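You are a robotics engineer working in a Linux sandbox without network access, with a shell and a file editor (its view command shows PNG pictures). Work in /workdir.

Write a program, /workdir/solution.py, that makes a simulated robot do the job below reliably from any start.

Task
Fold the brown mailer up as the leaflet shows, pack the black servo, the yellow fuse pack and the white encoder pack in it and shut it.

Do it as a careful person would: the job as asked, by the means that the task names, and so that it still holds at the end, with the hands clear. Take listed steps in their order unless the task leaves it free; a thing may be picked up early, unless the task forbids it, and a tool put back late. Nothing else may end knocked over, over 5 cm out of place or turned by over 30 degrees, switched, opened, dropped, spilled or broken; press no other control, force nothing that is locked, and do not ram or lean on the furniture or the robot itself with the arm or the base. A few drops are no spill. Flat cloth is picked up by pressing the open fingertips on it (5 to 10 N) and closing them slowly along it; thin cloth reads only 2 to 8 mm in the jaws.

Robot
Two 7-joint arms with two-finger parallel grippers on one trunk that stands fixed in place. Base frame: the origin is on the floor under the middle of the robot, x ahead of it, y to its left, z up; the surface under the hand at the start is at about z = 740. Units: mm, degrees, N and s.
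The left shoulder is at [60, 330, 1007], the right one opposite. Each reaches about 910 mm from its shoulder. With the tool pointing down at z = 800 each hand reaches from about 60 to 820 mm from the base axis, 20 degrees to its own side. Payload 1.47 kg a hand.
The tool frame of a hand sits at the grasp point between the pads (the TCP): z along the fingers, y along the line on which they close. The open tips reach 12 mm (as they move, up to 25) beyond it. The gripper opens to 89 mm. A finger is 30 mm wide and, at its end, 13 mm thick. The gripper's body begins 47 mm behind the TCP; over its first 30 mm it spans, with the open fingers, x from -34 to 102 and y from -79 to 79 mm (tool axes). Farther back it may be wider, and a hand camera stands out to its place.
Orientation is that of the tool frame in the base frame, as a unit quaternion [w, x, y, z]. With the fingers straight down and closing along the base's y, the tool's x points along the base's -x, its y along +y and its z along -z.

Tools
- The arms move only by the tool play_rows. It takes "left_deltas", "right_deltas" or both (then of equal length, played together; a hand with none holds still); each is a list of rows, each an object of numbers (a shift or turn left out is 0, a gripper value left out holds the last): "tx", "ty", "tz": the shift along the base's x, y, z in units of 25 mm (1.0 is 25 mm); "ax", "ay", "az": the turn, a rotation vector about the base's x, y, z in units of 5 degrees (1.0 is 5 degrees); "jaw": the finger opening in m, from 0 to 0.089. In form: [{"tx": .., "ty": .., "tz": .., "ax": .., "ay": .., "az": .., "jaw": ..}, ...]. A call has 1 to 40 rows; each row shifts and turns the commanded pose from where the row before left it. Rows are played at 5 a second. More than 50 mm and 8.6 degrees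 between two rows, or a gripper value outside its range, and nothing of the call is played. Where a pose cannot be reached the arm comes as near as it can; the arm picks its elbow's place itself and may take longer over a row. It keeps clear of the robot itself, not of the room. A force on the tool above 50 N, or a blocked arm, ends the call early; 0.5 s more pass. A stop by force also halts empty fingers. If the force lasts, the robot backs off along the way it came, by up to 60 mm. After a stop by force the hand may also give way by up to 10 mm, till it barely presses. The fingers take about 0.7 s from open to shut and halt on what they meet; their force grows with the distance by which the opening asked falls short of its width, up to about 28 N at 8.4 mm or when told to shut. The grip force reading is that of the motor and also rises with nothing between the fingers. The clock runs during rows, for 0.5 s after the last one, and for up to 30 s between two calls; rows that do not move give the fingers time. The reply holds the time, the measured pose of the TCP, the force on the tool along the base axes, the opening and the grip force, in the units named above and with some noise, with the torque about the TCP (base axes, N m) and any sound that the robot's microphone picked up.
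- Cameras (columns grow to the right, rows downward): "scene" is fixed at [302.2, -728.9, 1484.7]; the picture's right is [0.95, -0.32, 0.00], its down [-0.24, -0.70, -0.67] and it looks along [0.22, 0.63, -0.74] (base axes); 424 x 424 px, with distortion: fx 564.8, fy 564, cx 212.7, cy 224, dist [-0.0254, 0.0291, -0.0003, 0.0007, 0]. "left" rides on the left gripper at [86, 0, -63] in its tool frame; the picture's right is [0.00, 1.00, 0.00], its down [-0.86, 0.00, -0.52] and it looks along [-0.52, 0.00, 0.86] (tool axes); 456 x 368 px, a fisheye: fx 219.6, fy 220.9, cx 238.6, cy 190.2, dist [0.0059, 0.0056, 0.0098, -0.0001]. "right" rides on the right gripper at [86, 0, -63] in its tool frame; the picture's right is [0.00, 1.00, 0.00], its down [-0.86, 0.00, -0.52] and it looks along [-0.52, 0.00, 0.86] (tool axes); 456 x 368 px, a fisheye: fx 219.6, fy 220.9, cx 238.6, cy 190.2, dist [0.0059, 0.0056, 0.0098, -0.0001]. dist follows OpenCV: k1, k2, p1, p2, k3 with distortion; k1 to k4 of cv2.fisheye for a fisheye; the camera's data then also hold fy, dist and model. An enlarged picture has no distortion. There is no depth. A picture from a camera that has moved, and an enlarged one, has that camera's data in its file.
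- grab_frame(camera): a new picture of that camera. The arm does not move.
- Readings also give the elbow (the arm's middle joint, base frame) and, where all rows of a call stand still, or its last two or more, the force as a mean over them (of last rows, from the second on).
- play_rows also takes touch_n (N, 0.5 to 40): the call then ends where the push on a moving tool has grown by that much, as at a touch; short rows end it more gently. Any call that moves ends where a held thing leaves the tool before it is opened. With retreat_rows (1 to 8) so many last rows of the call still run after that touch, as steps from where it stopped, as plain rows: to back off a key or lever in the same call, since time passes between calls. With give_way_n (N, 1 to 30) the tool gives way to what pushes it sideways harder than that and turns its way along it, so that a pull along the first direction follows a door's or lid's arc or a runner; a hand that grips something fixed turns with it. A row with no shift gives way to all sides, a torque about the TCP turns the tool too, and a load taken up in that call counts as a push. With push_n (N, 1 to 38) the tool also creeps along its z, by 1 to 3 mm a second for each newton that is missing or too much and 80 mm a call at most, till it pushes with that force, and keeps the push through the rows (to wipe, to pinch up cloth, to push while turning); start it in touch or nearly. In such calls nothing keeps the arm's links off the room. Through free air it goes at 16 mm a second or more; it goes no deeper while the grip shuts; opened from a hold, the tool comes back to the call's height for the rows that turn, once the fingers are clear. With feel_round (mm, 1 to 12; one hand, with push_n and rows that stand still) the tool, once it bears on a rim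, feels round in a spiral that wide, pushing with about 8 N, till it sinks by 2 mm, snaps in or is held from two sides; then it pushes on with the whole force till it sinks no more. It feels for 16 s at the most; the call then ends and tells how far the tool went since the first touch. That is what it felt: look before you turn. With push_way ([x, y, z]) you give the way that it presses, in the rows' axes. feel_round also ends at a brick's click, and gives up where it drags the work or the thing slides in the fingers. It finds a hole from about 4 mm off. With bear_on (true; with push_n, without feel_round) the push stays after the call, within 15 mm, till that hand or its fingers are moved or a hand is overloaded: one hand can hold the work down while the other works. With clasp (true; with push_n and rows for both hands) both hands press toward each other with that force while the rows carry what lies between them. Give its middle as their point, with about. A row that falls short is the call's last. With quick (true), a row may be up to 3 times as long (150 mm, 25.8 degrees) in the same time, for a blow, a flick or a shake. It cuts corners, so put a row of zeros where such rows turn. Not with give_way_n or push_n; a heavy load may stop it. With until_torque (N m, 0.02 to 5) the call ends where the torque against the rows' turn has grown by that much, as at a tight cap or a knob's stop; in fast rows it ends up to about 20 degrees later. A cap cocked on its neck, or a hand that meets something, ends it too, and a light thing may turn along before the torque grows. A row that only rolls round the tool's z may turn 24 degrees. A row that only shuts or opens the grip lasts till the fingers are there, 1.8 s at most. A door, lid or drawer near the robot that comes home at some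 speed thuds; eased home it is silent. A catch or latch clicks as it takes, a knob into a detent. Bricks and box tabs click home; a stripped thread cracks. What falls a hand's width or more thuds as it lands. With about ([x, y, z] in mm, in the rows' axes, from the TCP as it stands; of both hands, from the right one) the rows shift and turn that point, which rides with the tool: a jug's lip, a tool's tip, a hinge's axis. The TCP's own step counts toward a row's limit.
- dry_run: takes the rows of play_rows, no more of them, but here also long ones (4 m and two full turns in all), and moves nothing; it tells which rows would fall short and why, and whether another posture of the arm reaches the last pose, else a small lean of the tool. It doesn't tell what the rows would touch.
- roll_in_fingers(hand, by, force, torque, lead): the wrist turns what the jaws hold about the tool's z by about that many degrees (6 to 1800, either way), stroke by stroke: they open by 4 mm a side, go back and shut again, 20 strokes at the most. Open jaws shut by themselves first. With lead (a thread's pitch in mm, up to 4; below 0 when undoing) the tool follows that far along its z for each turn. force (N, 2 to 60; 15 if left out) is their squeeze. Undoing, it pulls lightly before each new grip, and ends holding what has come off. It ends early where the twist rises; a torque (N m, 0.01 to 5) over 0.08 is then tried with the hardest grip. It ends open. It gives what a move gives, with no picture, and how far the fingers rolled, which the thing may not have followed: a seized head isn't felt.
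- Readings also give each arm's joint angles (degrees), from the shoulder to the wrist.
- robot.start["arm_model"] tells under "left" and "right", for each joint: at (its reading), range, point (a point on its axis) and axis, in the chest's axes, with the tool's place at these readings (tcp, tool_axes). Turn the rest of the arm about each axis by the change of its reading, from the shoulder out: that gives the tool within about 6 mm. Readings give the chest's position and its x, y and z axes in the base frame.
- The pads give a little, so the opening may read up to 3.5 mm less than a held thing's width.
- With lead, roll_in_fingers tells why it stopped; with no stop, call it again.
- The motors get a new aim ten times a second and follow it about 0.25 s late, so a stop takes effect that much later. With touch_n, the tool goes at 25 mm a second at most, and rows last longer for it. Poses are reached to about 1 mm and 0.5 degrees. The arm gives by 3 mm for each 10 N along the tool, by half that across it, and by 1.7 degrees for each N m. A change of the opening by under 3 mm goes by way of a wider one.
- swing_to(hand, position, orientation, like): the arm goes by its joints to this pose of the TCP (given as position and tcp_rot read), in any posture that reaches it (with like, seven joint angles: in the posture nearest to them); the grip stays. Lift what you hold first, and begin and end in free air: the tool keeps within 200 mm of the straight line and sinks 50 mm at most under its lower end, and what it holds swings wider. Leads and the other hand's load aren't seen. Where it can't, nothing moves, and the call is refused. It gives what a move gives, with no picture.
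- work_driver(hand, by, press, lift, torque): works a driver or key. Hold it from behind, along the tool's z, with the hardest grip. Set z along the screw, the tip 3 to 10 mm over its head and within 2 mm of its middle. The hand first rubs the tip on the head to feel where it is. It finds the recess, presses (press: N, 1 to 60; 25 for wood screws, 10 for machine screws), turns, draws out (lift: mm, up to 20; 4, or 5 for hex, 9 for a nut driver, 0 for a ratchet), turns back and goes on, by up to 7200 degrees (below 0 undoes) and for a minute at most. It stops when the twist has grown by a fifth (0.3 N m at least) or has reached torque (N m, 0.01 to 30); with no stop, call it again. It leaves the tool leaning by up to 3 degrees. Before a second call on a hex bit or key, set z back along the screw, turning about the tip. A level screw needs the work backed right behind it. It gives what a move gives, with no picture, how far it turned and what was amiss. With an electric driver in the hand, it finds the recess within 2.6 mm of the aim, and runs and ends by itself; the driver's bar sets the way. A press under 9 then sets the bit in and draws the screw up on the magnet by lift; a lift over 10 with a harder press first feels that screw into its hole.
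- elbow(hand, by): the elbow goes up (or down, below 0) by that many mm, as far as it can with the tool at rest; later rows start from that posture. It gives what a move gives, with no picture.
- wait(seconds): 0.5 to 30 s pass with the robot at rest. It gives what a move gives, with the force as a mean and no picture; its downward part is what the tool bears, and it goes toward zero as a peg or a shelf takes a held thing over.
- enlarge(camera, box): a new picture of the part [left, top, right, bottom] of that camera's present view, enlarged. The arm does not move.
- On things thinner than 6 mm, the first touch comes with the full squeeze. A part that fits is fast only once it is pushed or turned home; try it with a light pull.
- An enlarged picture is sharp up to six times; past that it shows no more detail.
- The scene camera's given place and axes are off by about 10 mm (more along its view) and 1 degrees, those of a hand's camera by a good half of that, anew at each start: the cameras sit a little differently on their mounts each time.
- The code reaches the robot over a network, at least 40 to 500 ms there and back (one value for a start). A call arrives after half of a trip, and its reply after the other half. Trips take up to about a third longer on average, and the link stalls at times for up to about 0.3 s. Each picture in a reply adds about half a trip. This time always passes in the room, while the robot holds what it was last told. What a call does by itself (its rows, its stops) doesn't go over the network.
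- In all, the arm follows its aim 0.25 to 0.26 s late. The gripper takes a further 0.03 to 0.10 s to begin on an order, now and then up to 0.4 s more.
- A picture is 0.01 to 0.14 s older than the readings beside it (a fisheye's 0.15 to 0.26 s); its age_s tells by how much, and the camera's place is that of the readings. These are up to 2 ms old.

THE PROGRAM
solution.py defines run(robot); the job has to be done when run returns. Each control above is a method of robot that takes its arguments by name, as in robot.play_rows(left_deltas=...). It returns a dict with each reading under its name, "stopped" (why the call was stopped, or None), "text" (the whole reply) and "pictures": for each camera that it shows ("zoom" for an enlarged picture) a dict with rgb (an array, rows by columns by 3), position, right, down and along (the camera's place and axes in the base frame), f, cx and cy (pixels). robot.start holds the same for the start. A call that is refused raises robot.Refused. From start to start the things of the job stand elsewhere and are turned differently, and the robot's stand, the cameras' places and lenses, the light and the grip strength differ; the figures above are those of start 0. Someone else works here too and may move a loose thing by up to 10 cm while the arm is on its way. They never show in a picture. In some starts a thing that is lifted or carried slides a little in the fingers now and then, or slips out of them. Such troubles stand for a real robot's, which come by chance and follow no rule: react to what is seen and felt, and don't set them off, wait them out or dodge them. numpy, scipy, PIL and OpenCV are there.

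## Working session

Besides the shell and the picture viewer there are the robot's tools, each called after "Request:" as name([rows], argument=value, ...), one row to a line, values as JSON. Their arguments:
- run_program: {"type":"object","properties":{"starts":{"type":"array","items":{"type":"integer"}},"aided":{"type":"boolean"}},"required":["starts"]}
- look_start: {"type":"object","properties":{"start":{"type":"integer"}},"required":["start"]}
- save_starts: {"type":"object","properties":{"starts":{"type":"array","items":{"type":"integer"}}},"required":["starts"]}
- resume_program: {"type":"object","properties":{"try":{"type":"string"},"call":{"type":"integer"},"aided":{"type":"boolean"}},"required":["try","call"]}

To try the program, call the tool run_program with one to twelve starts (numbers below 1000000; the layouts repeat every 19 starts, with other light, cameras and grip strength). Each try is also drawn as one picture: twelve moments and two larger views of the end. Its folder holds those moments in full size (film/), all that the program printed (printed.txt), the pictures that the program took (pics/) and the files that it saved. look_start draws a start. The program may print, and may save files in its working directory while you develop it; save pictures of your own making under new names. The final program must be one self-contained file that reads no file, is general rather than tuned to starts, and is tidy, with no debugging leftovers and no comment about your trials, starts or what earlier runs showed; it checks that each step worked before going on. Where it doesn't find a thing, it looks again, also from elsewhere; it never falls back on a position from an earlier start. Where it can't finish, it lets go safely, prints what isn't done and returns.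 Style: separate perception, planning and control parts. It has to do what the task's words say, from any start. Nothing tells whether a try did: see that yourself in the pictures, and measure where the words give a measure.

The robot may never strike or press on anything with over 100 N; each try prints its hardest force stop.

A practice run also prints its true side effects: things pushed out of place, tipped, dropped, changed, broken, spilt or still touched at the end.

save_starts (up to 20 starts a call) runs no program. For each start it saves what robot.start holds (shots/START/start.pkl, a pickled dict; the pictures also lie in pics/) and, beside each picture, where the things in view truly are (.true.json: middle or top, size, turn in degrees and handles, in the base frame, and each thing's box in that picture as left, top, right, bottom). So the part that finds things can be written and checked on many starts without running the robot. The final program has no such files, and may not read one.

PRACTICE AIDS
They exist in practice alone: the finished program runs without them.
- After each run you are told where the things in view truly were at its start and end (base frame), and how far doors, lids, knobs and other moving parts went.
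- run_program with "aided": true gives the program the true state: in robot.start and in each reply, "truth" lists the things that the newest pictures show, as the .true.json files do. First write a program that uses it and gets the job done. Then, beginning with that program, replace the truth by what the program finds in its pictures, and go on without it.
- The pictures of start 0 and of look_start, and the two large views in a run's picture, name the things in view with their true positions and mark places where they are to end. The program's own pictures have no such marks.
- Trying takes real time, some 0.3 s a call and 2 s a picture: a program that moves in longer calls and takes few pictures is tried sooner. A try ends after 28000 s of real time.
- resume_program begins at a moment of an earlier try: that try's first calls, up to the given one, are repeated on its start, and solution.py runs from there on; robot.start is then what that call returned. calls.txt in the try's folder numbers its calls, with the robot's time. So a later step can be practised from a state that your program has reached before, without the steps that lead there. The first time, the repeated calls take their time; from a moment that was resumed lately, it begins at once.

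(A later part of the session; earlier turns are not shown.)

Request:
run_program(starts=[11,30,3,14,26,36], aided=true)

```text
start 11: the program ran to its end; ended at 355 s after 135 calls; force stops 0; side effects: none; picture: runs/065_start11/film.png
truly, at the start (base frame, mm): brown mailer middle [412.0, -31.0, 741.0], turned -97.0 degrees; black servo middle [370.0, 215.0, 750.0], turned 97.0 degrees; brown mailer inside top [416.0, -32.0, 743.0], turned -97.0 degrees; yellow fuse pack middle [469.0, 246.0, 748.0], turned 25.0 degrees; white encoder pack middle [479.0, -317.0, 749.0], turned 18.0 degrees; brown mailer left inner wall middle [436.0, 156.0, 741.0], turned to 0.0 degrees (shut 90.0, open 0.0); brown mailer left wall top middle [432.0, 122.0, 741.0], turned to 0.0 degrees (shut 90.0, open 0.0); brown mailer left back ear middle [512.0, 67.0, 741.0], turned to 0.0 degrees (shut 90.0, open 0.0); brown mailer left outer wall middle [427.0, 88.0, 741.0], turned to -0.0 degrees (shut 90.0, open 0.0); brown mailer left lid wing middle [598.0, 46.0, 741.0], turned to 0.0 degrees (shut 90.0, open 0.0); brown mailer left front ear middle [340.0, 89.0, 741.0], turned to -0.0 degrees (shut 90.0, open 0.0); brown mailer right back ear middle [484.0, -151.0, 741.0], turned to 0.0 degrees (shut 90.0, open 0.0); brown mailer right outer wall middle [396.0, -150.0, 741.0], turned to -0.0 degrees (shut 90.0, open 0.0); brown mailer right wall top middle [392.0, -185.0, 741.0], turned to 0.0 degrees (shut 90.0, open 0.0); brown mailer right inner wall middle [388.0, -219.0, 741.0], turned to 0.0 degrees (shut 90.0, open 0.0); brown mailer back wall middle [499.0, -43.0, 741.0], turned to -0.0 degrees (shut 90.0, open 0.0)
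truly, at the end (base frame, mm): brown mailer middle [412.0, -31.0, 741.0], turned -97.0 degrees; black servo middle [562.0, 322.0, 764.0], turned -104.0 degrees; brown mailer inside top [416.0, -32.0, 743.0], turned -97.0 degrees; yellow fuse pack middle [445.0, 318.0, 758.0], turned 75.0 degrees; white encoder pack middle [479.0, -317.0, 749.0], turned 18.0 degrees; brown mailer right inner wall middle [388.0, -219.0, 741.0], turned to 0.0 degrees (shut 90.0, open 0.0); brown mailer right wall top middle [392.0, -185.0, 741.0], turned to 0.0 degrees (shut 90.0, open 0.0); brown mailer left inner wall middle [436.0, 156.0, 741.0], turned to 0.0 degrees (shut 90.0, open 0.0); brown mailer right back ear middle [484.0, -151.0, 741.0], turned to 0.0 degrees (shut 90.0, open 0.0); brown mailer right outer wall middle [396.0, -150.0, 741.0], turned to -0.0 degrees (shut 90.0, open 0.0); brown mailer left wall top middle [432.0, 122.0, 741.0], turned to 0.0 degrees (shut 90.0, open 0.0); brown mailer right lid wing middle [572.0, -153.0, 741.0], turned to 0.0 degrees (shut 90.0, open 0.0); brown mailer right front ear middle [312.0, -129.0, 741.0], turned to -0.0 degrees (shut 90.0, open 0.0); brown mailer left outer wall middle [427.0, 88.0, 741.0], turned to -0.0 degrees (shut 90.0, open 0.0); brown mailer left front ear middle [340.0, 89.0, 741.0], turned to -0.0 degrees (shut 90.0, open 0.0); brown mailer left back ear middle [512.0, 67.0, 741.0], turned to 0.0 degrees (shut 90.0, open 0.0)
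truly, parts that move: brown mailer left inner wall turns from 90 (shut) to 0 (open) degrees: 0 at the start, 0 to 0 on the way, 0 at the end; brown mailer left wall top turns from 90 (shut) to 0 (open) degrees: 0 at the start, 0 to 0 on the way, 0 at the end; brown mailer left back ear turns from 90 (shut) to 0 (open) degrees: 0 at the start, 0 to 0 on the way, 0 at the end; brown mailer left outer wall turns from 90 (shut) to 0 (open) degrees: -0 at the start, -0 to -0 on the way, -0 at the end; brown mailer left lid wing turns from 90 (shut) to 0 (open) degrees: 0 at the start, 0 to 0 on the way, 0 at the end; brown mailer left front ear turns from 90 (shut) to 0 (open) degrees: -0 at the start, -0 to -0 on the way, -0 at the end; brown mailer right back ear turns from 90 (shut) to 0 (open) degrees: 0 at the start, 0 to 0 on the way, 0 at the end; brown mailer right outer wall turns from 90 (shut) to 0 (open) degrees: -0 at the start, -0 to -0 on the way, -0 at the end
The trial stand-up failed
The left hand isn't clear: the left hand fell short
The trial stand-up failed
Stopped: trial over. Not done: find the mailer and the things; make room for the blank; crease the back wall; raise the front wall; raise the back wall; fold the right ea

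start 30: the program ran to its end; ended at 414 s after 132 calls; force stops 0; side effects: none; picture: runs/065_start30/film.png
truly, at the start (base frame, mm): brown mailer middle [412.0, -31.0, 741.0], turned -97.0 degrees; black servo middle [370.0, 215.0, 750.0], turned 97.0 degrees; brown mailer inside top [416.0, -32.0, 743.0], turned -97.0 degrees; yellow fuse pack middle [469.0, 246.0, 748.0], turned 25.0 degrees; white encoder pack middle [479.0, -317.0, 749.0], turned 18.0 degrees; brown mailer right lid wing middle [572.0, -153.0, 741.0], turned to 0.0 degrees (shut 90.0, open 0.0); brown mailer right back ear middle [484.0, -151.0, 741.0], turned to 0.0 degrees (shut 90.0, open 0.0); brown mailer lid middle [585.0, -54.0, 741.0], turned to -0.0 degrees (shut 90.0, open 0.0); brown mailer left inner wall middle [436.0, 156.0, 741.0], turned to 0.0 degrees (shut 90.0, open 0.0); brown mailer tuck flap middle [667.0, -64.0, 741.0], turned to -0.0 degrees (shut 90.0, open 0.0); brown mailer left wall top middle [432.0, 122.0, 741.0], turned to 0.0 degrees (shut 90.0, open 0.0); brown mailer right inner wall middle [388.0, -219.0, 741.0], turned to 0.0 degrees (shut 90.0, open 0.0); brown mailer right wall top middle [392.0, -185.0, 741.0], turned to 0.0 degrees (shut 90.0, open 0.0); mailer leaflet middle [803.0, -53.0, 873.0], turned -92.0 degrees; brown mailer right outer wall middle [396.0, -150.0, 741.0], turned to -0.0 degrees (shut 90.0, open 0.0); brown mailer left outer wall middle [427.0, 88.0, 741.0], turned to -0.0 degrees (shut 90.0, open 0.0)
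truly, at the end (base frame, mm): brown mailer middle [412.0, -31.0, 741.0], turned -97.0 degrees; black servo middle [582.0, 280.0, 760.0], turned -105.0 degrees; brown mailer inside top [416.0, -32.0, 743.0], turned -97.0 degrees; yellow fuse pack middle [481.0, 318.0, 758.0], turned 75.0 degrees; white encoder pack middle [479.0, -317.0, 749.0], turned 18.0 degrees; brown mailer right inner wall middle [388.0, -219.0, 741.0], turned to 0.0 degrees (shut 90.0, open 0.0); brown mailer right wall top middle [392.0, -185.0, 741.0], turned to 0.0 degrees (shut 90.0, open 0.0); brown mailer left inner wall middle [436.0, 156.0, 741.0], turned to 0.0 degrees (shut 90.0, open 0.0); brown mailer right back ear middle [484.0, -151.0, 741.0], turned to 0.0 degrees (shut 90.0, open 0.0); brown mailer right outer wall middle [396.0, -150.0, 741.0], turned to -0.0 degrees (shut 90.0, open 0.0); brown mailer left wall top middle [432.0, 122.0, 741.0], turned to 0.0 degrees (shut 90.0, open 0.0); brown mailer right lid wing middle [572.0, -153.0, 741.0], turned to 0.0 degrees (shut 90.0, open 0.0); brown mailer right front ear middle [312.0, -129.0, 741.0], turned to -0.0 degrees (shut 90.0, open 0.0); brown mailer left outer wall middle [427.0, 88.0, 741.0], turned to -0.0 degrees (shut 90.0, open 0.0); brown mailer left front ear middle [340.0, 89.0, 741.0], turned to -0.0 degrees (shut 90.0, open 0.0); brown mailer left back ear middle [512.0, 67.0, 741.0], turned to 0.0 degrees (shut 90.0, open 0.0)
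truly, parts that move: brown mailer right lid wing turns from 90 (shut) to 0 (open) degrees: 0 at the start, 0 to 0 on the way, 0 at the end; brown mailer right back ear turns from 90 (shut) to 0 (open) degrees: 0 at the start, 0 to 0 on the way, 0 at the end; brown mailer lid turns from 90 (shut) to 0 (open) degrees: -0 at the start, -0 to -0 on the way, -0 at the end; brown mailer left inner wall turns from 90 (shut) to 0 (open) degrees: 0 at the start, 0 to 0 on the way, 0 at the end; brown mailer tuck flap turns from 90 (shut) to 0 (open) degrees: -0 at the start, -0 to -0 on the way, -0 at the end; brown mailer left wall top turns from 90 (shut) to 0 (open) degrees: 0 at the start, 0 to 0 on the way, 0 at the end; brown mailer right inner wall turns from 90 (shut) to 0 (open) degrees: 0 at the start, 0 to 0 on the way, 0 at the end; brown mailer right wall top turns from 90 (shut) to 0 (open) degrees: 0 at the start, 0 to 0 on the way, 0 at the end
The trial stand-up failed
Stopped: trial over. Not done: find the mailer and the things; make room for the blank; crease the back wall; raise the front wall; raise the back wall; fold the right ea

start 3: the program ran to its end; ended at 430 s after 136 calls; force stops 0; side effects: none; picture: runs/065_start3/film.png
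truly, at the start (base frame, mm): brown mailer middle [464.0, -23.0, 741.0], turned -121.0 degrees; black servo middle [431.0, 192.0, 750.0], turned 79.0 degrees; brown mailer inside top [467.0, -25.0, 743.0], turned -121.0 degrees; yellow fuse pack middle [533.0, 248.0, 748.0], turned -68.0 degrees; white encoder pack middle [472.0, -480.0, 749.0], turned 12.0 degrees; brown mailer left front ear middle [445.0, 116.0, 741.0], turned to -0.0 degrees (shut 90.0, open 0.0); brown mailer left outer wall middle [525.0, 80.0, 741.0], turned to -0.0 degrees (shut 90.0, open 0.0); brown mailer left wall top middle [543.0, 110.0, 741.0], turned to 0.0 degrees (shut 90.0, open 0.0); brown mailer left inner wall middle [560.0, 140.0, 741.0], turned to 0.0 degrees (shut 90.0, open 0.0); brown mailer front wall middle [388.0, 22.0, 741.0], turned to 0.0 degrees (shut 90.0, open 0.0); brown mailer right inner wall middle [367.0, -186.0, 741.0], turned to 0.0 degrees (shut 90.0, open 0.0); brown mailer right wall top middle [385.0, -156.0, 741.0], turned to 0.0 degrees (shut 90.0, open 0.0); brown mailer left back ear middle [594.0, 27.0, 741.0], turned to 0.0 degrees (shut 90.0, open 0.0); brown mailer right outer wall middle [402.0, -126.0, 741.0], turned to -0.0 degrees (shut 90.0, open 0.0); brown mailer right back ear middle [482.0, -162.0, 741.0], turned to 0.0 degrees (shut 90.0, open 0.0); brown mailer back wall middle [540.0, -68.0, 741.0], turned to -0.0 degrees (shut 90.0, open 0.0)
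truly, at the end (base frame, mm): brown mailer middle [464.0, -23.0, 741.0], turned -121.0 degrees; black servo middle [585.0, 336.0, 759.0], turned 75.0 degrees; brown mailer inside top [467.0, -25.0, 743.0], turned -121.0 degrees; yellow fuse pack middle [625.0, 240.0, 768.0], turned 164.0 degrees; white encoder pack middle [563.0, -319.0, 761.0], turned -75.0 degrees; brown mailer right inner wall middle [367.0, -186.0, 741.0], turned to 0.0 degrees (shut 90.0, open 0.0); brown mailer right back ear middle [482.0, -162.0, 741.0], turned to 0.0 degrees (shut 90.0, open 0.0); brown mailer right wall top middle [385.0, -156.0, 741.0], turned to 0.0 degrees (shut 90.0, open 0.0); brown mailer right lid wing middle [563.0, -198.0, 741.0], turned to 0.0 degrees (shut 90.0, open 0.0); brown mailer right outer wall middle [402.0, -126.0, 741.0], turned to -0.0 degrees (shut 90.0, open 0.0); brown mailer left front ear middle [445.0, 116.0, 741.0], turned to -0.0 degrees (shut 90.0, open 0.0); brown mailer left inner wall middle [560.0, 140.0, 741.0], turned to 0.0 degrees (shut 90.0, open 0.0); brown mailer left wall top middle [543.0, 110.0, 741.0], turned to 0.0 degrees (shut 90.0, open 0.0); brown mailer left outer wall middle [525.0, 80.0, 741.0], turned to -0.0 degrees (shut 90.0, open 0.0); brown mailer right front ear middle [333.0, -73.0, 741.0], turned to -0.0 degrees (shut 90.0, open 0.0); brown mailer back wall middle [540.0, -68.0, 741.0], turned to -0.0 degrees (shut 90.0, open 0.0)
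truly, parts that move: brown mailer left front ear turns from 90 (shut) to 0 (open) degrees: -0 at the start, -0 to -0 on the way, -0 at the end; brown mailer left outer wall turns from 90 (shut) to 0 (open) degrees: -0 at the start, -0 to -0 on the way, -0 at the end; brown mailer left wall top turns from 90 (shut) to 0 (open) degrees: 0 at the start, 0 to 0 on the way, 0 at the end; brown mailer left inner wall turns from 90 (shut) to 0 (open) degrees: 0 at the start, 0 to 0 on the way, 0 at the end; brown mailer front wall turns from 90 (shut) to 0 (open) degrees: 0 at the start, 0 to 0 on the way, 0 at the end; brown mailer right inner wall turns from 90 (shut) to 0 (open) degrees: 0 at the start, 0 to 0 on the way, 0 at the end; brown mailer right wall top turns from 90 (shut) to 0 (open) degrees: 0 at the start, 0 to 0 on the way, 0 at the end; brown mailer left back ear turns from 90 (shut) to 0 (open) degrees: 0 at the start, 0 to 0 on the way, 0 at the end
Stopped: trial over. Not done: find the mailer and the things; make room for the blank; crease the back wall; raise the front wall; raise the back wall; fold the right ea

start 14: the program ran to its end; ended at 369 s after 130 calls; force stops 0; side effects: none; picture: runs/065_start14/film.png
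truly, at the start (base frame, mm): brown mailer middle [421.0, -145.0, 741.0], turned -71.0 degrees; black servo middle [416.0, 158.0, 750.0], turned -179.0 degrees; brown mailer inside top [425.0, -143.0, 743.0], turned -71.0 degrees; yellow fuse pack middle [335.0, 174.0, 748.0], turned 59.0 degrees; white encoder pack middle [438.0, -420.0, 749.0], turned -81.0 degrees; brown mailer left back ear middle [468.0, -13.0, 741.0], turned to 0.0 degrees (shut 90.0, open 0.0); brown mailer left inner wall middle [361.0, 34.0, 741.0], turned to 0.0 degrees (shut 90.0, open 0.0); brown mailer left wall top middle [372.0, 2.0, 741.0], turned to 0.0 degrees (shut 90.0, open 0.0); brown mailer left lid wing middle [555.0, 6.0, 741.0], turned to 0.0 degrees (shut 90.0, open 0.0); brown mailer left outer wall middle [383.0, -31.0, 741.0], turned to -0.0 degrees (shut 90.0, open 0.0); brown mailer right inner wall middle [482.0, -324.0, 741.0], turned to 0.0 degrees (shut 90.0, open 0.0); brown mailer right wall top middle [471.0, -291.0, 741.0], turned to 0.0 degrees (shut 90.0, open 0.0); brown mailer right front ear middle [375.0, -277.0, 741.0], turned to -0.0 degrees (shut 90.0, open 0.0); brown mailer right outer wall middle [460.0, -258.0, 741.0], turned to -0.0 degrees (shut 90.0, open 0.0); brown mailer right back ear middle [539.0, -221.0, 741.0], turned to 0.0 degrees (shut 90.0, open 0.0); brown mailer back wall middle [505.0, -116.0, 741.0], turned to -0.0 degrees (shut 90.0, open 0.0)
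truly, at the end (base frame, mm): brown mailer middle [421.0, -145.0, 741.0], turned -71.0 degrees; black servo middle [441.0, 241.0, 750.0], turned -177.0 degrees; brown mailer inside top [425.0, -143.0, 743.0], turned -71.0 degrees; yellow fuse pack middle [464.0, 318.0, 768.0], turned 61.0 degrees; white encoder pack middle [438.0, -420.0, 749.0], turned -81.0 degrees; brown mailer right wall top middle [471.0, -291.0, 741.0], turned to 0.0 degrees (shut 90.0, open 0.0); brown mailer right inner wall middle [482.0, -324.0, 741.0], turned to 0.0 degrees (shut 90.0, open 0.0); brown mailer right outer wall middle [460.0, -258.0, 741.0], turned to -0.0 degrees (shut 90.0, open 0.0); brown mailer right front ear middle [375.0, -277.0, 741.0], turned to -0.0 degrees (shut 90.0, open 0.0); brown mailer right back ear middle [539.0, -221.0, 741.0], turned to 0.0 degrees (shut 90.0, open 0.0); brown mailer front wall middle [338.0, -173.0, 741.0], turned to 0.0 degrees (shut 90.0, open 0.0); brown mailer back wall middle [505.0, -116.0, 741.0], turned to -0.0 degrees (shut 90.0, open 0.0); brown mailer right lid wing middle [619.0, -183.0, 741.0], turned to 0.0 degrees (shut 90.0, open 0.0); brown mailer lid middle [587.0, -89.0, 741.0], turned to -0.0 degrees (shut 90.0, open 0.0); brown mailer left front ear middle [304.0, -68.0, 741.0], turned to -0.0 degrees (shut 90.0, open 0.0); brown mailer left outer wall middle [383.0, -31.0, 741.0], turned to -0.0 degrees (shut 90.0, open 0.0)
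truly, parts that move: brown mailer left back ear turns from 90 (shut) to 0 (open) degrees: 0 at the start, 0 to 0 on the way, 0 at the end; brown mailer left inner wall turns from 90 (shut) to 0 (open) degrees: 0 at the start, 0 to 0 on the way, 0 at the end; brown mailer left wall top turns from 90 (shut) to 0 (open) degrees: 0 at the start, 0 to 0 on the way, 0 at the end; brown mailer left lid wing turns from 90 (shut) to 0 (open) degrees: 0 at the start, 0 to 0 on the way, 0 at the end; brown mailer left outer wall turns from 90 (shut) to 0 (open) degrees: -0 at the start, -0 to -0 on the way, -0 at the end; brown mailer right inner wall turns from 90 (shut) to 0 (open) degrees: 0 at the start, 0 to 0 on the way, 0 at the end; brown mailer right wall top turns from 90 (shut) to 0 (open) degrees: 0 at the start, 0 to 0 on the way, 0 at the end; brown mailer right front ear turns from 90 (shut) to 0 (open) degrees: -0 at the start, -0 to -0 on the way, -0 at the end
The trial stand-up failed
Stopped: trial over. Not done: find the mailer and the things; make room for the blank; crease the back wall; raise the front wall; raise the back wall; fold the right ea

start 26: the program ran to its end; ended at 346 s after 127 calls; force stops 0; side effects: none; picture: runs/065_start26/film.png
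truly, at the start (base frame, mm): brown mailer middle [554.0, -49.0, 741.0], turned -102.0 degrees; black servo middle [540.0, 223.0, 750.0], turned -98.0 degrees; brown mailer inside top [558.0, -50.0, 743.0], turned -102.0 degrees; yellow fuse pack middle [662.0, 222.0, 748.0], turned 168.0 degrees; white encoder pack middle [507.0, -340.0, 749.0], turned -96.0 degrees; brown mailer right back ear middle [616.0, -174.0, 741.0], turned to 0.0 degrees (shut 90.0, open 0.0); brown mailer right inner wall middle [515.0, -234.0, 741.0], turned to 0.0 degrees (shut 90.0, open 0.0); brown mailer right wall top middle [522.0, -201.0, 741.0], turned to 0.0 degrees (shut 90.0, open 0.0); brown mailer right lid wing middle [705.0, -183.0, 741.0], turned to 0.0 degrees (shut 90.0, open 0.0); brown mailer right outer wall middle [529.0, -166.0, 741.0], turned to -0.0 degrees (shut 90.0, open 0.0); brown mailer back wall middle [640.0, -67.0, 741.0], turned to -0.0 degrees (shut 90.0, open 0.0); brown mailer right front ear middle [447.0, -139.0, 741.0], turned to -0.0 degrees (shut 90.0, open 0.0); brown mailer lid middle [725.0, -85.0, 741.0], turned to -0.0 degrees (shut 90.0, open 0.0); brown mailer left front ear middle [492.0, 76.0, 741.0], turned to -0.0 degrees (shut 90.0, open 0.0); brown mailer left inner wall middle [593.0, 136.0, 741.0], turned to 0.0 degrees (shut 90.0, open 0.0); brown mailer left wall top middle [586.0, 103.0, 741.0], turned to 0.0 degrees (shut 90.0, open 0.0)
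truly, at the end (base frame, mm): brown mailer middle [554.0, -49.0, 741.0], turned -102.0 degrees; black servo middle [540.0, 223.0, 750.0], turned -98.0 degrees; brown mailer inside top [558.0, -50.0, 743.0], turned -102.0 degrees; yellow fuse pack middle [662.0, 222.0, 748.0], turned 168.0 degrees; white encoder pack middle [605.0, -319.0, 766.0], turned -23.0 degrees; brown mailer right inner wall middle [515.0, -234.0, 741.0], turned to 0.0 degrees (shut 90.0, open 0.0); brown mailer right wall top middle [522.0, -201.0, 741.0], turned to 0.0 degrees (shut 90.0, open 0.0); brown mailer right outer wall middle [529.0, -166.0, 741.0], turned to -0.0 degrees (shut 90.0, open 0.0); brown mailer right front ear middle [447.0, -139.0, 741.0], turned to -0.0 degrees (shut 90.0, open 0.0); brown mailer right back ear middle [616.0, -174.0, 741.0], turned to 0.0 degrees (shut 90.0, open 0.0); brown mailer left inner wall middle [593.0, 136.0, 741.0], turned to 0.0 degrees (shut 90.0, open 0.0); brown mailer left front ear middle [492.0, 76.0, 741.0], turned to -0.0 degrees (shut 90.0, open 0.0); brown mailer left wall top middle [586.0, 103.0, 741.0], turned to 0.0 degrees (shut 90.0, open 0.0); brown mailer left outer wall middle [579.0, 68.0, 741.0], turned to -0.0 degrees (shut 90.0, open 0.0); brown mailer front wall middle [468.0, -31.0, 741.0], turned to 0.0 degrees (shut 90.0, open 0.0)
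truly, parts that move: brown mailer right back ear turns from 90 (shut) to 0 (open) degrees: 0 at the start, 0 to 0 on the way, 0 at the end; brown mailer right inner wall turns from 90 (shut) to 0 (open) degrees: 0 at the start, 0 to 0 on the way, 0 at the end; brown mailer right wall top turns from 90 (shut) to 0 (open) degrees: 0 at the start, 0 to 0 on the way, 0 at the end; brown mailer right lid wing turns from 90 (shut) to 0 (open) degrees: 0 at the start, 0 to 0 on the way, 0 at the end; brown mailer right outer wall turns from 90 (shut) to 0 (open) degrees: -0 at the start, -0 to -0 on the way, -0 at the end; brown mailer back wall turns from 90 (shut) to 0 (open) degrees: -0 at the start, -0 to -0 on the way, -0 at the end; brown mailer right front ear turns from 90 (shut) to 0 (open) degrees: -0 at the start, -0 to -0 on the way, -0 at the end; brown mailer lid turns from 90 (shut) to 0 (open) degrees: -0 at the start, -0 to -0 on the way, -0 at the end
The trial stand-up failed
The trial could not reach
Stopped: trial over. Not done: find the mailer and the things; make room for the blank; crease the back wall; raise the front wall; raise the back wall; fold the right ea

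start 36: the program ran to its end; ended at 353 s after 121 calls; force stops 0; side effects: none; picture: runs/065_start36/film.png
truly, at the start (base frame, mm): brown mailer middle [549.0, 28.0, 741.0], turned -75.0 degrees; black servo middle [609.0, 293.0, 750.0], turned -54.0 degrees; brown mailer inside top [553.0, 29.0, 743.0], turned -75.0 degrees; yellow fuse pack middle [627.0, 204.0, 748.0], turned -6.0 degrees; white encoder pack middle [585.0, -264.0, 749.0], turned -19.0 degrees; brown mailer left front ear middle [436.0, 111.0, 741.0], turned to -0.0 degrees (shut 90.0, open 0.0); brown mailer left inner wall middle [499.0, 210.0, 741.0], turned to 0.0 degrees (shut 90.0, open 0.0); brown mailer left wall top middle [508.0, 177.0, 741.0], turned to 0.0 degrees (shut 90.0, open 0.0); brown mailer left outer wall middle [517.0, 144.0, 741.0], turned to -0.0 degrees (shut 90.0, open 0.0); brown mailer right front ear middle [495.0, -101.0, 741.0], turned to -0.0 degrees (shut 90.0, open 0.0); brown mailer left back ear middle [603.0, 157.0, 741.0], turned to 0.0 degrees (shut 90.0, open 0.0); brown mailer front wall middle [464.0, 5.0, 741.0], turned to 0.0 degrees (shut 90.0, open 0.0); brown mailer right outer wall middle [581.0, -88.0, 741.0], turned to -0.0 degrees (shut 90.0, open 0.0); brown mailer right wall top middle [590.0, -121.0, 741.0], turned to 0.0 degrees (shut 90.0, open 0.0); brown mailer right inner wall middle [599.0, -154.0, 741.0], turned to 0.0 degrees (shut 90.0, open 0.0); brown mailer back wall middle [634.0, 51.0, 741.0], turned to -0.0 degrees (shut 90.0, open 0.0)
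truly, at the end (base frame, mm): brown mailer middle [549.0, 28.0, 741.0], turned -75.0 degrees; black servo middle [585.0, 323.0, 764.0], turned -104.0 degrees; brown mailer inside top [553.0, 29.0, 743.0], turned -75.0 degrees; yellow fuse pack middle [627.0, 204.0, 748.0], turned -6.0 degrees; white encoder pack middle [585.0, -264.0, 749.0], turned -19.0 degrees; brown mailer left inner wall middle [499.0, 210.0, 741.0], turned to 0.0 degrees (shut 90.0, open 0.0); brown mailer left wall top middle [508.0, 177.0, 741.0], turned to 0.0 degrees (shut 90.0, open 0.0); brown mailer left outer wall middle [517.0, 144.0, 741.0], turned to -0.0 degrees (shut 90.0, open 0.0); brown mailer left front ear middle [436.0, 111.0, 741.0], turned to -0.0 degrees (shut 90.0, open 0.0); brown mailer right front ear middle [495.0, -101.0, 741.0], turned to -0.0 degrees (shut 90.0, open 0.0); brown mailer right inner wall middle [599.0, -154.0, 741.0], turned to 0.0 degrees (shut 90.0, open 0.0); brown mailer left back ear middle [603.0, 157.0, 741.0], turned to 0.0 degrees (shut 90.0, open 0.0); brown mailer right wall top middle [590.0, -121.0, 741.0], turned to 0.0 degrees (shut 90.0, open 0.0); brown mailer right outer wall middle [581.0, -88.0, 741.0], turned to -0.0 degrees (shut 90.0, open 0.0); brown mailer left lid wing middle [691.0, 171.0, 741.0], turned to 0.0 degrees (shut 90.0, open 0.0)
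truly, parts that move: brown mailer left front ear turns from 90 (shut) to 0 (open) degrees: -0 at the start, -0 to -0 on the way, -0 at the end; brown mailer left inner wall turns from 90 (shut) to 0 (open) degrees: 0 at the start, 0 to 0 on the way, 0 at the end; brown mailer left wall top turns from 90 (shut) to 0 (open) degrees: 0 at the start, 0 to 0 on the way, 0 at the end; brown mailer left outer wall turns from 90 (shut) to 0 (open) degrees: -0 at the start, -0 to -0 on the way, -0 at the end; brown mailer right front ear turns from 90 (shut) to 0 (open) degrees: -0 at the start, -0 to -0 on the way, -0 at the end; brown mailer left back ear turns from 90 (shut) to 0 (open) degrees: 0 at the start, 0 to 0 on the way, 0 at the end; brown mailer front wall turns from 90 (shut) to 0 (open) degrees: 0 at the start, 0 to 0 on the way, 0 at the end; brown mailer right outer wall turns from 90 (shut) to 0 (open) degrees: -0 at the start, -0 to -0 on the way, -0 at the end
The trial could not reach
The trial stand-up failed
Stopped: trial over. Not done: find the mailer and the things; make room for the blank; crease the back wall; raise the front wall; raise the back wall; fold the right ea
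```

```bash
cd /workdir; cp old/solution_064.py solution.py; for s in 11 30 3 14 26 36; do echo "=== $s"; grep -v '^   Q\|swing' runs/065_start$s/log.txt | cut -c1-170; done
```

```text
=== 11
## find the mailer and the things t0
start (410.3,-31.0,-7.7)   | err [-1.6  0.3 -0.3]  [ 230.75    0.    697.    528.   -666.  ]
  v3 black servo ([374.0, 216.0, 96.0], (40, 36, 20)) err [ 4.  1. -1.] tilt 0
  v4 yellow fuse pack ([470.0, 247.0, 26.0], (56, 36, 17)) err [1. 1. 0.] tilt 0
  v5 white encoder pack ([476.0, -316.0, 17.0], (52, 42, 19)) err [-3.  1. -1.] tilt 0
  v6 black servo ([371.0, 218.0, 100.0], (40, 36, 20)) err [1. 3. 4.] tilt 0
  v7 black servo ([371.0, 214.0, 99.0], (40, 36, 20)) err [ 1. -1.  2.] tilt 0
  v8 yellow fuse pack ([468.0, 247.0, 25.0], (56, 36, 17)) err [-1.  1. -0.] tilt 0
  v9 yellow fuse pack ([470.0, 243.0, 24.0], (56, 36, 17)) err [ 1. -3. -1.] tilt 0
   ! t116 ["left hand out of reach, approached as far as the arm can: row 1 (row 1: the arm would meet the robot's body; short by 13.0 mm and 0.0 degrees)"] 
The trial stand-up failed yellow fuse pack the left hand fell short
   ! t117 ["left hand out of reach, approached as far as the arm can: row 1 (row 1: the arm would meet the robot's body; short by 17.0 mm and 0.0 degrees)"] 
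The left hand isn't clear: the left hand fell short
  v10 white encoder pack ([477.0, -316.0, 17.0], (52, 42, 19)) err [-2.  1. -1.] tilt 0
  v11 white encoder pack None [479.0, -317.0, 749.0]
The trial stand-up failed white encoder pack the white encoder pack is no longer where it was seen
  v12 black servo ([564.0, 327.0, 78.0], (40, 20, 36)) err [2. 5. 2.] tilt 90
  v13 black servo ([565.0, 327.0, 9.0], (40, 36, 20)) err [  3.   5. -67.] tilt 90
  v14 black servo ([563.0, 326.0, 75.0], (40, 20, 36)) err [ 1.  4. -1.] tilt 90
  v15 black servo ([565.0, 326.0, 73.0], (40, 20, 36)) err [ 3.  4. -3.] tilt 90
  v16 black servo ([561.0, 326.0, 78.0], (40, 20, 36)) err [-1.  4.  2.] tilt 90
  v17 black servo ([560.0, 329.0, 148.0], (40, 36, 20)) err [-2.  7. 72.] tilt 90
  v18 yellow fuse pack ([445.0, 320.0, 75.0], (56, 17, 36)) err [-0.  2.  0.] tilt 90
  v19 yellow fuse pack ([444.0, 319.0, 75.0], (56, 17, 36)) err [-1.  1.  0.] tilt 90
  v20 yellow fuse pack ([444.0, 318.0, 74.0], (56, 17, 36)) err [-1. -0. -2.] tilt 90
  v21 yellow fuse pack ([444.0, 320.0, 75.0], (56, 17, 36)) err [-1.  2.  0.] tilt 90
  v22 yellow fuse pack ([445.0, 318.0, 76.0], (56, 17, 36)) err [-0.  0.  2.] tilt 90
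  v23 yellow fuse pack None [445.0, 318.0, 758.0]
  v24 white encoder pack ([476.0, -316.0, 17.0], (52, 42, 19)) err [-3.  1. -1.] tilt 0
  v25 white encoder pack ([475.0, -317.0, 16.0], (52, 42, 19)) err [-4.  0. -2.] tilt 0
  v26 white encoder pack ([477.0, -315.0, 16.0], (52, 42, 19)) err [-2.  2. -2.] tilt 0
  v27 white encoder pack ([476.0, -316.0, 16.0], (52, 42, 19)) err [-3.  1. -2.] tilt 0
  v28 white encoder pack ([477.0, -316.0, 16.0], (52, 42, 19)) err [-2.  1. -2.] tilt 0
  v29 white encoder pack ([477.0, -316.0, 16.0], (52, 42, 19)) err [-2.  1. -2.] tilt 0
Stopped: trial over. Not done: find the mailer and the things; make room for the blank; crease the back wall; raise the front wall; raise the back wall; fold the right ea
=== 30
## find the mailer and the things t0
start (410.8,-32.0,-7.4)   | err [-1.1 -0.7  0. ]  [ 231.   -0.  697.  528. -666.]
  v3 black servo ([373.0, 216.0, 96.0], (40, 36, 20)) err [ 3.  1. -1.] tilt 0
  v4 yellow fuse pack ([470.0, 242.0, 24.0], (56, 36, 17)) err [ 1. -4. -1.] tilt 0
  v5 white encoder pack ([477.0, -318.0, 18.0], (52, 42, 19)) err [-2. -1.  0.] tilt 0
  v6 black servo ([371.0, 218.0, 93.0], (40, 36, 20)) err [ 1.  3. -4.] tilt 0
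   ! t59 ["left hand out of reach, approached as far as the arm can: row 5 (row 5: the arm would meet the robot's body; short by 14.0 mm and 6.0 degrees)"] 
  v7 black servo ([370.0, 214.0, 101.0], (40, 36, 20)) err [-0. -1.  4.] tilt 0
  v8 yellow fuse pack ([468.0, 246.0, 24.0], (56, 36, 17)) err [-1.  0. -1.] tilt 0
  v9 yellow fuse pack ([470.0, 241.0, 26.0], (56, 36, 17)) err [ 1. -5.  0.] tilt 0
  v10 white encoder pack ([477.0, -317.0, 16.0], (52, 42, 19)) err [-2. -0. -2.] tilt 0
  v11 white encoder pack None [479.0, -317.0, 749.0]
The trial stand-up failed white encoder pack the white encoder pack is no longer where it was seen
  v12 black servo None [582.0, 280.0, 760.0]
  v13 black servo None [582.0, 280.0, 760.0]
  v14 black servo ([583.0, 282.0, 75.0], (40, 20, 36)) err [1. 2. 0.] tilt 90
  v15 black servo ([581.0, 280.0, 75.0], (40, 20, 36)) err [-1.  0.  0.] tilt 90
  v16 black servo ([582.0, 280.0, 76.0], (40, 20, 36)) err [0. 0. 2.] tilt 90
  v17 black servo ([585.0, 283.0, 74.0], (40, 20, 36)) err [ 3.  3. -2.] tilt 90
  v18 yellow fuse pack ([480.0, 318.0, 74.0], (56, 17, 36)) err [-1. -0. -1.] tilt 90
  v19 yellow fuse pack ([484.0, 318.0, 74.0], (56, 36, 17)) err [ 3.  0. -2.] tilt 90
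  v20 yellow fuse pack ([479.0, 317.0, 75.0], (56, 17, 36)) err [-2. -1.  0.] tilt 90
  v21 yellow fuse pack ([480.0, 317.0, 75.0], (56, 17, 36)) err [-1. -1.  0.] tilt 90
  v22 yellow fuse pack ([481.0, 317.0, 75.0], (56, 17, 36)) err [-0. -1.  0.] tilt 90
  v23 yellow fuse pack ([480.0, 318.0, 76.0], (56, 36, 17)) err [-1.  0.  1.] tilt 90
  v24 white encoder pack ([477.0, -317.0, 16.0], (52, 42, 19)) err [-2. -0. -2.] tilt 0
  v25 white encoder pack ([477.0, -317.0, 16.0], (52, 42, 19)) err [-2. -0. -2.] tilt 0
  v26 white encoder pack ([478.0, -317.0, 15.0], (52, 42, 19)) err [-1. -0. -3.] tilt 0
  v27 white encoder pack ([477.0, -317.0, 17.0], (52, 42, 19)) err [-2. -0. -1.] tilt 0
  v28 white encoder pack ([477.0, -317.0, 17.0], (52, 42, 19)) err [-2.  0. -1.] tilt 0
  v29 white encoder pack ([477.0, -317.0, 17.0], (52, 42, 19)) err [-2. -0. -1.] tilt 0
Stopped: trial over. Not done: find the mailer and the things; make room for the blank; crease the back wall; raise the front wall; raise the back wall; fold the right ea
=== 3
## find the mailer and the things t0
start (462.4,-22.7,-30.8)   | err [-1.4  0.3 -0.1]  [ 282.    0.  766.  480. -714.]
  v3 black servo ([433.0, 191.0, 82.0], (40, 36, 20)) err [ 2. -1.  4.] tilt 0
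  v4 yellow fuse pack ([531.0, 246.0, 112.0], (56, 36, 17)) err [-2. -2.  0.] tilt 0
  v5 white encoder pack ([468.0, -478.0, 14.0], (52, 42, 19)) err [-4.  2.  2.] tilt 0
  v6 black servo ([431.0, 193.0, 78.0], (40, 36, 20)) err [ 0.  1. -1.] tilt 0
  v7 black servo ([437.0, 192.0, 73.0], (40, 36, 20)) err [ 6. -0. -6.] tilt 0
  v8 yellow fuse pack ([532.0, 250.0, 112.0], (56, 36, 17)) err [-1.  2.  0.] tilt 0
  v9 yellow fuse pack ([531.0, 248.0, 116.0], (56, 36, 17)) err [-2.  0.  4.] tilt 0
  v10 white encoder pack ([469.0, -479.0, 12.0], (52, 42, 19)) err [-3.  1.  0.] tilt 0
  v11 white encoder pack ([470.0, -478.0, 10.0], (52, 42, 19)) err [-2.  2. -2.] tilt 0
  v12 black servo None [585.0, 336.0, 759.0]
  v13 black servo None [585.0, 336.0, 759.0]
  v14 black servo ([584.0, 335.0, 76.0], (40, 20, 36)) err [-1. -1.  2.] tilt 90
  v15 black servo None [585.0, 336.0, 759.0]
  v16 black servo ([582.0, 334.0, 78.0], (40, 20, 36)) err [-3. -2.  3.] tilt 90
  v17 black servo ([590.0, 337.0, 54.0], (36, 20, 40)) err [  5.   1. -21.] tilt 90
  v18 yellow fuse pack ([622.0, 242.0, 74.0], (36, 17, 56)) err [-3.  2. 90.] tilt 90
  v19 yellow fuse pack ([634.0, 240.0, 162.0], (56, 36, 17)) err [ 9. -0. -2.] tilt 90
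  v20 yellow fuse pack ([624.0, 242.0, 76.0], (36, 17, 56)) err [ -1.   2. -88.] tilt 90
  v21 yellow fuse pack ([642.0, 254.0, 48.0], (56, 36, 17)) err [17. 14. 64.] tilt 90
  v22 yellow fuse pack ([623.0, 240.0, 75.0], (36, 17, 56)) err [ -2.  -0. -89.] tilt 90
  v23 yellow fuse pack ([625.0, 239.0, 74.0], (36, 17, 56)) err [ -0.  -1. -90.] tilt 90
  v24 white encoder pack ([559.0, -319.0, 105.0], (52, 19, 42)) err [-4.  0.  0.] tilt 90
  v25 white encoder pack ([562.0, -319.0, 105.0], (52, 19, 42)) err [-1. -0.  0.] tilt 90
  v26 white encoder pack ([561.0, -319.0, 104.0], (52, 19, 42)) err [-2. -0. -2.] tilt 90
  v27 white encoder pack ([561.0, -319.0, 106.0], (52, 19, 42)) err [-2.  0.  1.] tilt 90
  v28 white encoder pack ([562.0, -319.0, 105.0], (52, 19, 42)) err [-1. -0.  0.] tilt 90
  v29 white encoder pack ([561.0, -320.0, 106.0], (52, 19, 42)) err [-2. -1.  2.] tilt 90
Stopped: trial over. Not done: find the mailer and the things; make room for the blank; crease the back wall; raise the front wall; raise the back wall; fold the right ea
=== 14
## find the mailer and the things t0
start (422.4,-144.2,18.8)   | err [0.8 0.3 0. ]  [ 285.    0.  754.  477. -714.]
  v3 black servo ([416.0, 162.0, 3.0], (40, 36, 20)) err [0. 4. 2.] tilt 0
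  v4 yellow fuse pack ([336.0, 175.0, 62.0], (56, 36, 17)) err [1. 1. 2.] tilt 0
  v5 white encoder pack ([439.0, -419.0, 100.0], (52, 42, 19)) err [1. 1. 2.] tilt 0
  v6 black servo ([417.0, 161.0, 2.0], (40, 36, 20)) err [1. 3. 0.] tilt 0
  v7 black servo ([416.0, 161.0, 4.0], (40, 36, 20)) err [0. 3. 3.] tilt 0
  v8 yellow fuse pack ([336.0, 174.0, 58.0], (56, 36, 17)) err [ 1.  0. -1.] tilt 0
  v9 yellow fuse pack ([336.0, 175.0, 57.0], (56, 36, 17)) err [ 1.  1. -2.] tilt 0
  v10 white encoder pack ([440.0, -419.0, 98.0], (52, 42, 19)) err [ 2.  1. -1.] tilt 0
  v11 white encoder pack None [438.0, -420.0, 749.0]
The trial stand-up failed white encoder pack the white encoder pack is no longer where it was seen
  v12 black servo ([443.0, 245.0, 6.0], (40, 36, 20)) err [2. 4. 3.] tilt 0
  v13 black servo ([445.0, 245.0, 9.0], (40, 36, 20)) err [4. 4. 6.] tilt 0
  v14 black servo None [441.0, 241.0, 750.0]
  v15 black servo None [441.0, 241.0, 750.0]
  v16 black servo ([441.0, 244.0, 183.0], (40, 36, 20)) err [0. 3. 0.] tilt 0
  v17 black servo None [441.0, 241.0, 750.0]
  v18 yellow fuse pack ([465.0, 319.0, 74.0], (36, 17, 56)) err [ 1.  1. 13.] tilt 90
  v19 yellow fuse pack ([465.0, 319.0, 77.0], (36, 17, 56)) err [ 1.  1. 16.] tilt 90
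  v20 yellow fuse pack ([465.0, 319.0, 76.0], (36, 17, 56)) err [ 1.  1. 16.] tilt 90
  v21 yellow fuse pack ([487.0, 334.0, 50.0], (56, 36, 17)) err [ 23.  16. -12.] tilt 90
  v22 yellow fuse pack ([465.0, 319.0, 77.0], (36, 17, 56)) err [ 1.  1. 16.] tilt 90
  v23 yellow fuse pack ([465.0, 318.0, 76.0], (36, 17, 56)) err [ 1. -0. 16.] tilt 90
  v24 white encoder pack ([439.0, -419.0, 100.0], (52, 42, 19)) err [1. 1. 2.] tilt 0
  v25 white encoder pack ([440.0, -420.0, 100.0], (52, 42, 19)) err [2. 0. 1.] tilt 0
  v26 white encoder pack ([440.0, -419.0, 99.0], (52, 42, 19)) err [2. 1. 0.] tilt 0
  v27 white encoder pack ([440.0, -419.0, 99.0], (52, 42, 19)) err [2. 1. 0.] tilt 0
  v28 white encoder pack ([440.0, -419.0, 99.0], (52, 42, 19)) err [2. 1. 0.] tilt 0
  v29 white encoder pack ([440.0, -419.0, 100.0], (52, 42, 19)) err [2. 1. 1.] tilt 0
Stopped: trial over. Not done: find the mailer and the things; make room for the blank; crease the back wall; raise the front wall; raise the back wall; fold the right ea
=== 26
## find the mailer and the things t0
start (554.7,-49.9,-11.7)   | err [ 0.5 -0.8  0.2]  [ 4.33e+02 -1.00e-02  9.19e+02  5.28e+02 -6.69e+02]
  v3 black servo ([538.0, 223.0, 82.0], (40, 36, 20)) err [-2. -0.  0.] tilt 0
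  v4 yellow fuse pack ([662.0, 223.0, 159.0], (56, 36, 17)) err [-0.  1. -9.] tilt 0
  v5 white encoder pack ([508.0, -342.0, 84.0], (52, 42, 19)) err [ 1. -2.  0.] tilt 0
  v6 black servo ([537.0, 225.0, 87.0], (40, 36, 20)) err [-3.  2.  5.] tilt 0
  v7 black servo ([550.0, 223.0, 9.0], (40, 36, 20)) err [ 10.   0. -73.] tilt 0
  v8 black servo ([538.0, 221.0, 82.0], (40, 36, 20)) err [-2. -2.  0.] tilt 0
  v9 black servo ([554.0, 222.0, 31.0], (40, 36, 20)) err [ 14.  -1. -51.] tilt 0
  v10 black servo ([540.0, 221.0, 81.0], (40, 36, 20)) err [-0. -2. -1.] tilt 0
The trial stand-up failed black servo the black servo doesn't stay where it was seen
  v11 yellow fuse pack ([662.0, 222.0, 168.0], (56, 36, 17)) err [0. 0. 0.] tilt 0
The trial could not reach yellow fuse pack
  v12 white encoder pack ([507.0, -341.0, 86.0], (52, 42, 19)) err [ 0. -1.  2.] tilt 0
  v13 white encoder pack ([508.0, -341.0, 85.0], (52, 42, 19)) err [ 1. -1.  1.] tilt 0
  v14 black servo ([536.0, 225.0, 84.0], (40, 36, 20)) err [-4.  2.  2.] tilt 0
  v15 black servo ([537.0, 225.0, 86.0], (40, 36, 20)) err [-3.  2.  4.] tilt 0
  v16 black servo ([536.0, 223.0, 82.0], (40, 36, 20)) err [-4. -0. -0.] tilt 0
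  v17 black servo ([536.0, 223.0, 80.0], (40, 36, 20)) err [-4.  0. -2.] tilt 0
  v18 black servo ([538.0, 223.0, 82.0], (40, 36, 20)) err [-2.  0. -0.] tilt 0
  v19 black servo ([539.0, 224.0, 80.0], (40, 36, 20)) err [-1.  1. -2.] tilt 0
  v20 yellow fuse pack ([663.0, 223.0, -12.0], (56, 36, 17)) err [1. 1. 0.] tilt 0
  v21 yellow fuse pack ([663.0, 224.0, -12.0], (56, 36, 17)) err [1. 2. 0.] tilt 0
  v22 yellow fuse pack ([662.0, 225.0, 168.0], (56, 36, 17)) err [0. 3. 0.] tilt 0
  v23 yellow fuse pack ([663.0, 222.0, 166.0], (56, 36, 17)) err [ 1. -0. -2.] tilt 0
  v24 yellow fuse pack ([663.0, 222.0, 168.0], (56, 36, 17)) err [ 1. -0.  0.] tilt 0
  v25 yellow fuse pack ([665.0, 222.0, 170.0], (56, 36, 17)) err [ 3. -0.  2.] tilt 0
  v26 white encoder pack ([604.0, -320.0, 104.0], (42, 19, 52)) err [ -1.  -1. -54.] tilt 90
  v27 white encoder pack None [605.0, -319.0, 766.0]
  v28 white encoder pack ([605.0, -319.0, 105.0], (42, 19, 52)) err [  0.  -0. -52.] tilt 90
  v29 white encoder pack None [605.0, -319.0, 766.0]
  v30 white encoder pack None [605.0, -319.0, 766.0]
  v31 white encoder pack None [605.0, -319.0, 766.0]
Stopped: trial over. Not done: find the mailer and the things; make room for the blank; crease the back wall; raise the front wall; raise the back wall; fold the right ea
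=== 36
## find the mailer and the things t0
start (549.4,28.8,15.5)   | err [0.4 0.9 0.1]  [ 381.    0.  865.  531. -666.]
  v3 black servo ([608.0, 292.0, 128.0], (40, 36, 20)) err [-1. -1.  2.] tilt 0
  v4 yellow fuse pack ([628.0, 205.0, 176.0], (56, 36, 17)) err [1. 1. 2.] tilt 0
  v5 white encoder pack ([585.0, -263.0, 162.0], (52, 42, 19)) err [0. 1. 1.] tilt 0
  v6 black servo ([608.0, 292.0, 128.0], (40, 36, 20)) err [-1. -1.  2.] tilt 0
  v7 black servo ([606.0, 292.0, 124.0], (40, 36, 20)) err [-3. -1. -2.] tilt 0
  v8 yellow fuse pack ([628.0, 203.0, 172.0], (56, 36, 17)) err [ 1. -1. -2.] tilt 0
The trial could not reach yellow fuse pack
  v9 white encoder pack ([584.0, -262.0, 160.0], (52, 42, 19)) err [-1.  2. -0.] tilt 0
  v10 white encoder pack None [585.0, -264.0, 749.0]
The trial stand-up failed white encoder pack the white encoder pack is no longer where it was seen
  v11 black servo ([589.0, 327.0, 82.0], (36, 20, 40)) err [4. 4. 6.] tilt 90
  v12 black servo ([594.0, 329.0, 2.0], (40, 36, 20)) err [  9.   6. -74.] tilt 90
  v13 black servo ([587.0, 327.0, 74.0], (40, 20, 36)) err [ 2.  4. -2.] tilt 90
  v14 black servo None [585.0, 323.0, 764.0]
  v15 black servo ([587.0, 327.0, 77.0], (36, 20, 40)) err [2. 4. 1.] tilt 90
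  v16 black servo ([586.0, 329.0, 68.0], (36, 20, 40)) err [ 1.  6. -8.] tilt 90
  v17 yellow fuse pack ([628.0, 203.0, 177.0], (56, 36, 17)) err [ 1. -1.  3.] tilt 0
  v18 yellow fuse pack ([629.0, 204.0, 172.0], (56, 36, 17)) err [ 2. -0. -2.] tilt 0
  v19 yellow fuse pack ([628.0, 204.0, 174.0], (56, 36, 17)) err [ 1. -0.  0.] tilt 0
  v20 yellow fuse pack ([628.0, 204.0, 176.0], (56, 36, 17)) err [1. 0. 2.] tilt 0
  v21 yellow fuse pack ([627.0, 204.0, 177.0], (56, 36, 17)) err [0. 0. 3.] tilt 0
  v22 yellow fuse pack ([628.0, 204.0, 176.0], (56, 36, 17)) err [ 1. -0.  2.] tilt 0
  v23 white encoder pack ([585.0, -262.0, 160.0], (52, 42, 19)) err [ 0.  2. -0.] tilt 0
  v24 white encoder pack ([584.0, -263.0, 159.0], (52, 42, 19)) err [-1.  1. -2.] tilt 0
  v25 white encoder pack ([585.0, -262.0, 160.0], (52, 42, 19)) err [ 0.  2. -0.] tilt 0
  v26 white encoder pack ([586.0, -262.0, 161.0], (52, 42, 19)) err [1. 2. 0.] tilt 0
  v27 white encoder pack ([586.0, -263.0, 160.0], (52, 42, 19)) err [ 1.  1. -1.] tilt 0
  v28 white encoder pack ([586.0, -264.0, 161.0], (52, 42, 19)) err [1. 0. 0.] tilt 0
Stopped: trial over. Not done: find the mailer and the things; make room for the blank; crease the back wall; raise the front wall; raise the back wall; fold the right ea
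```

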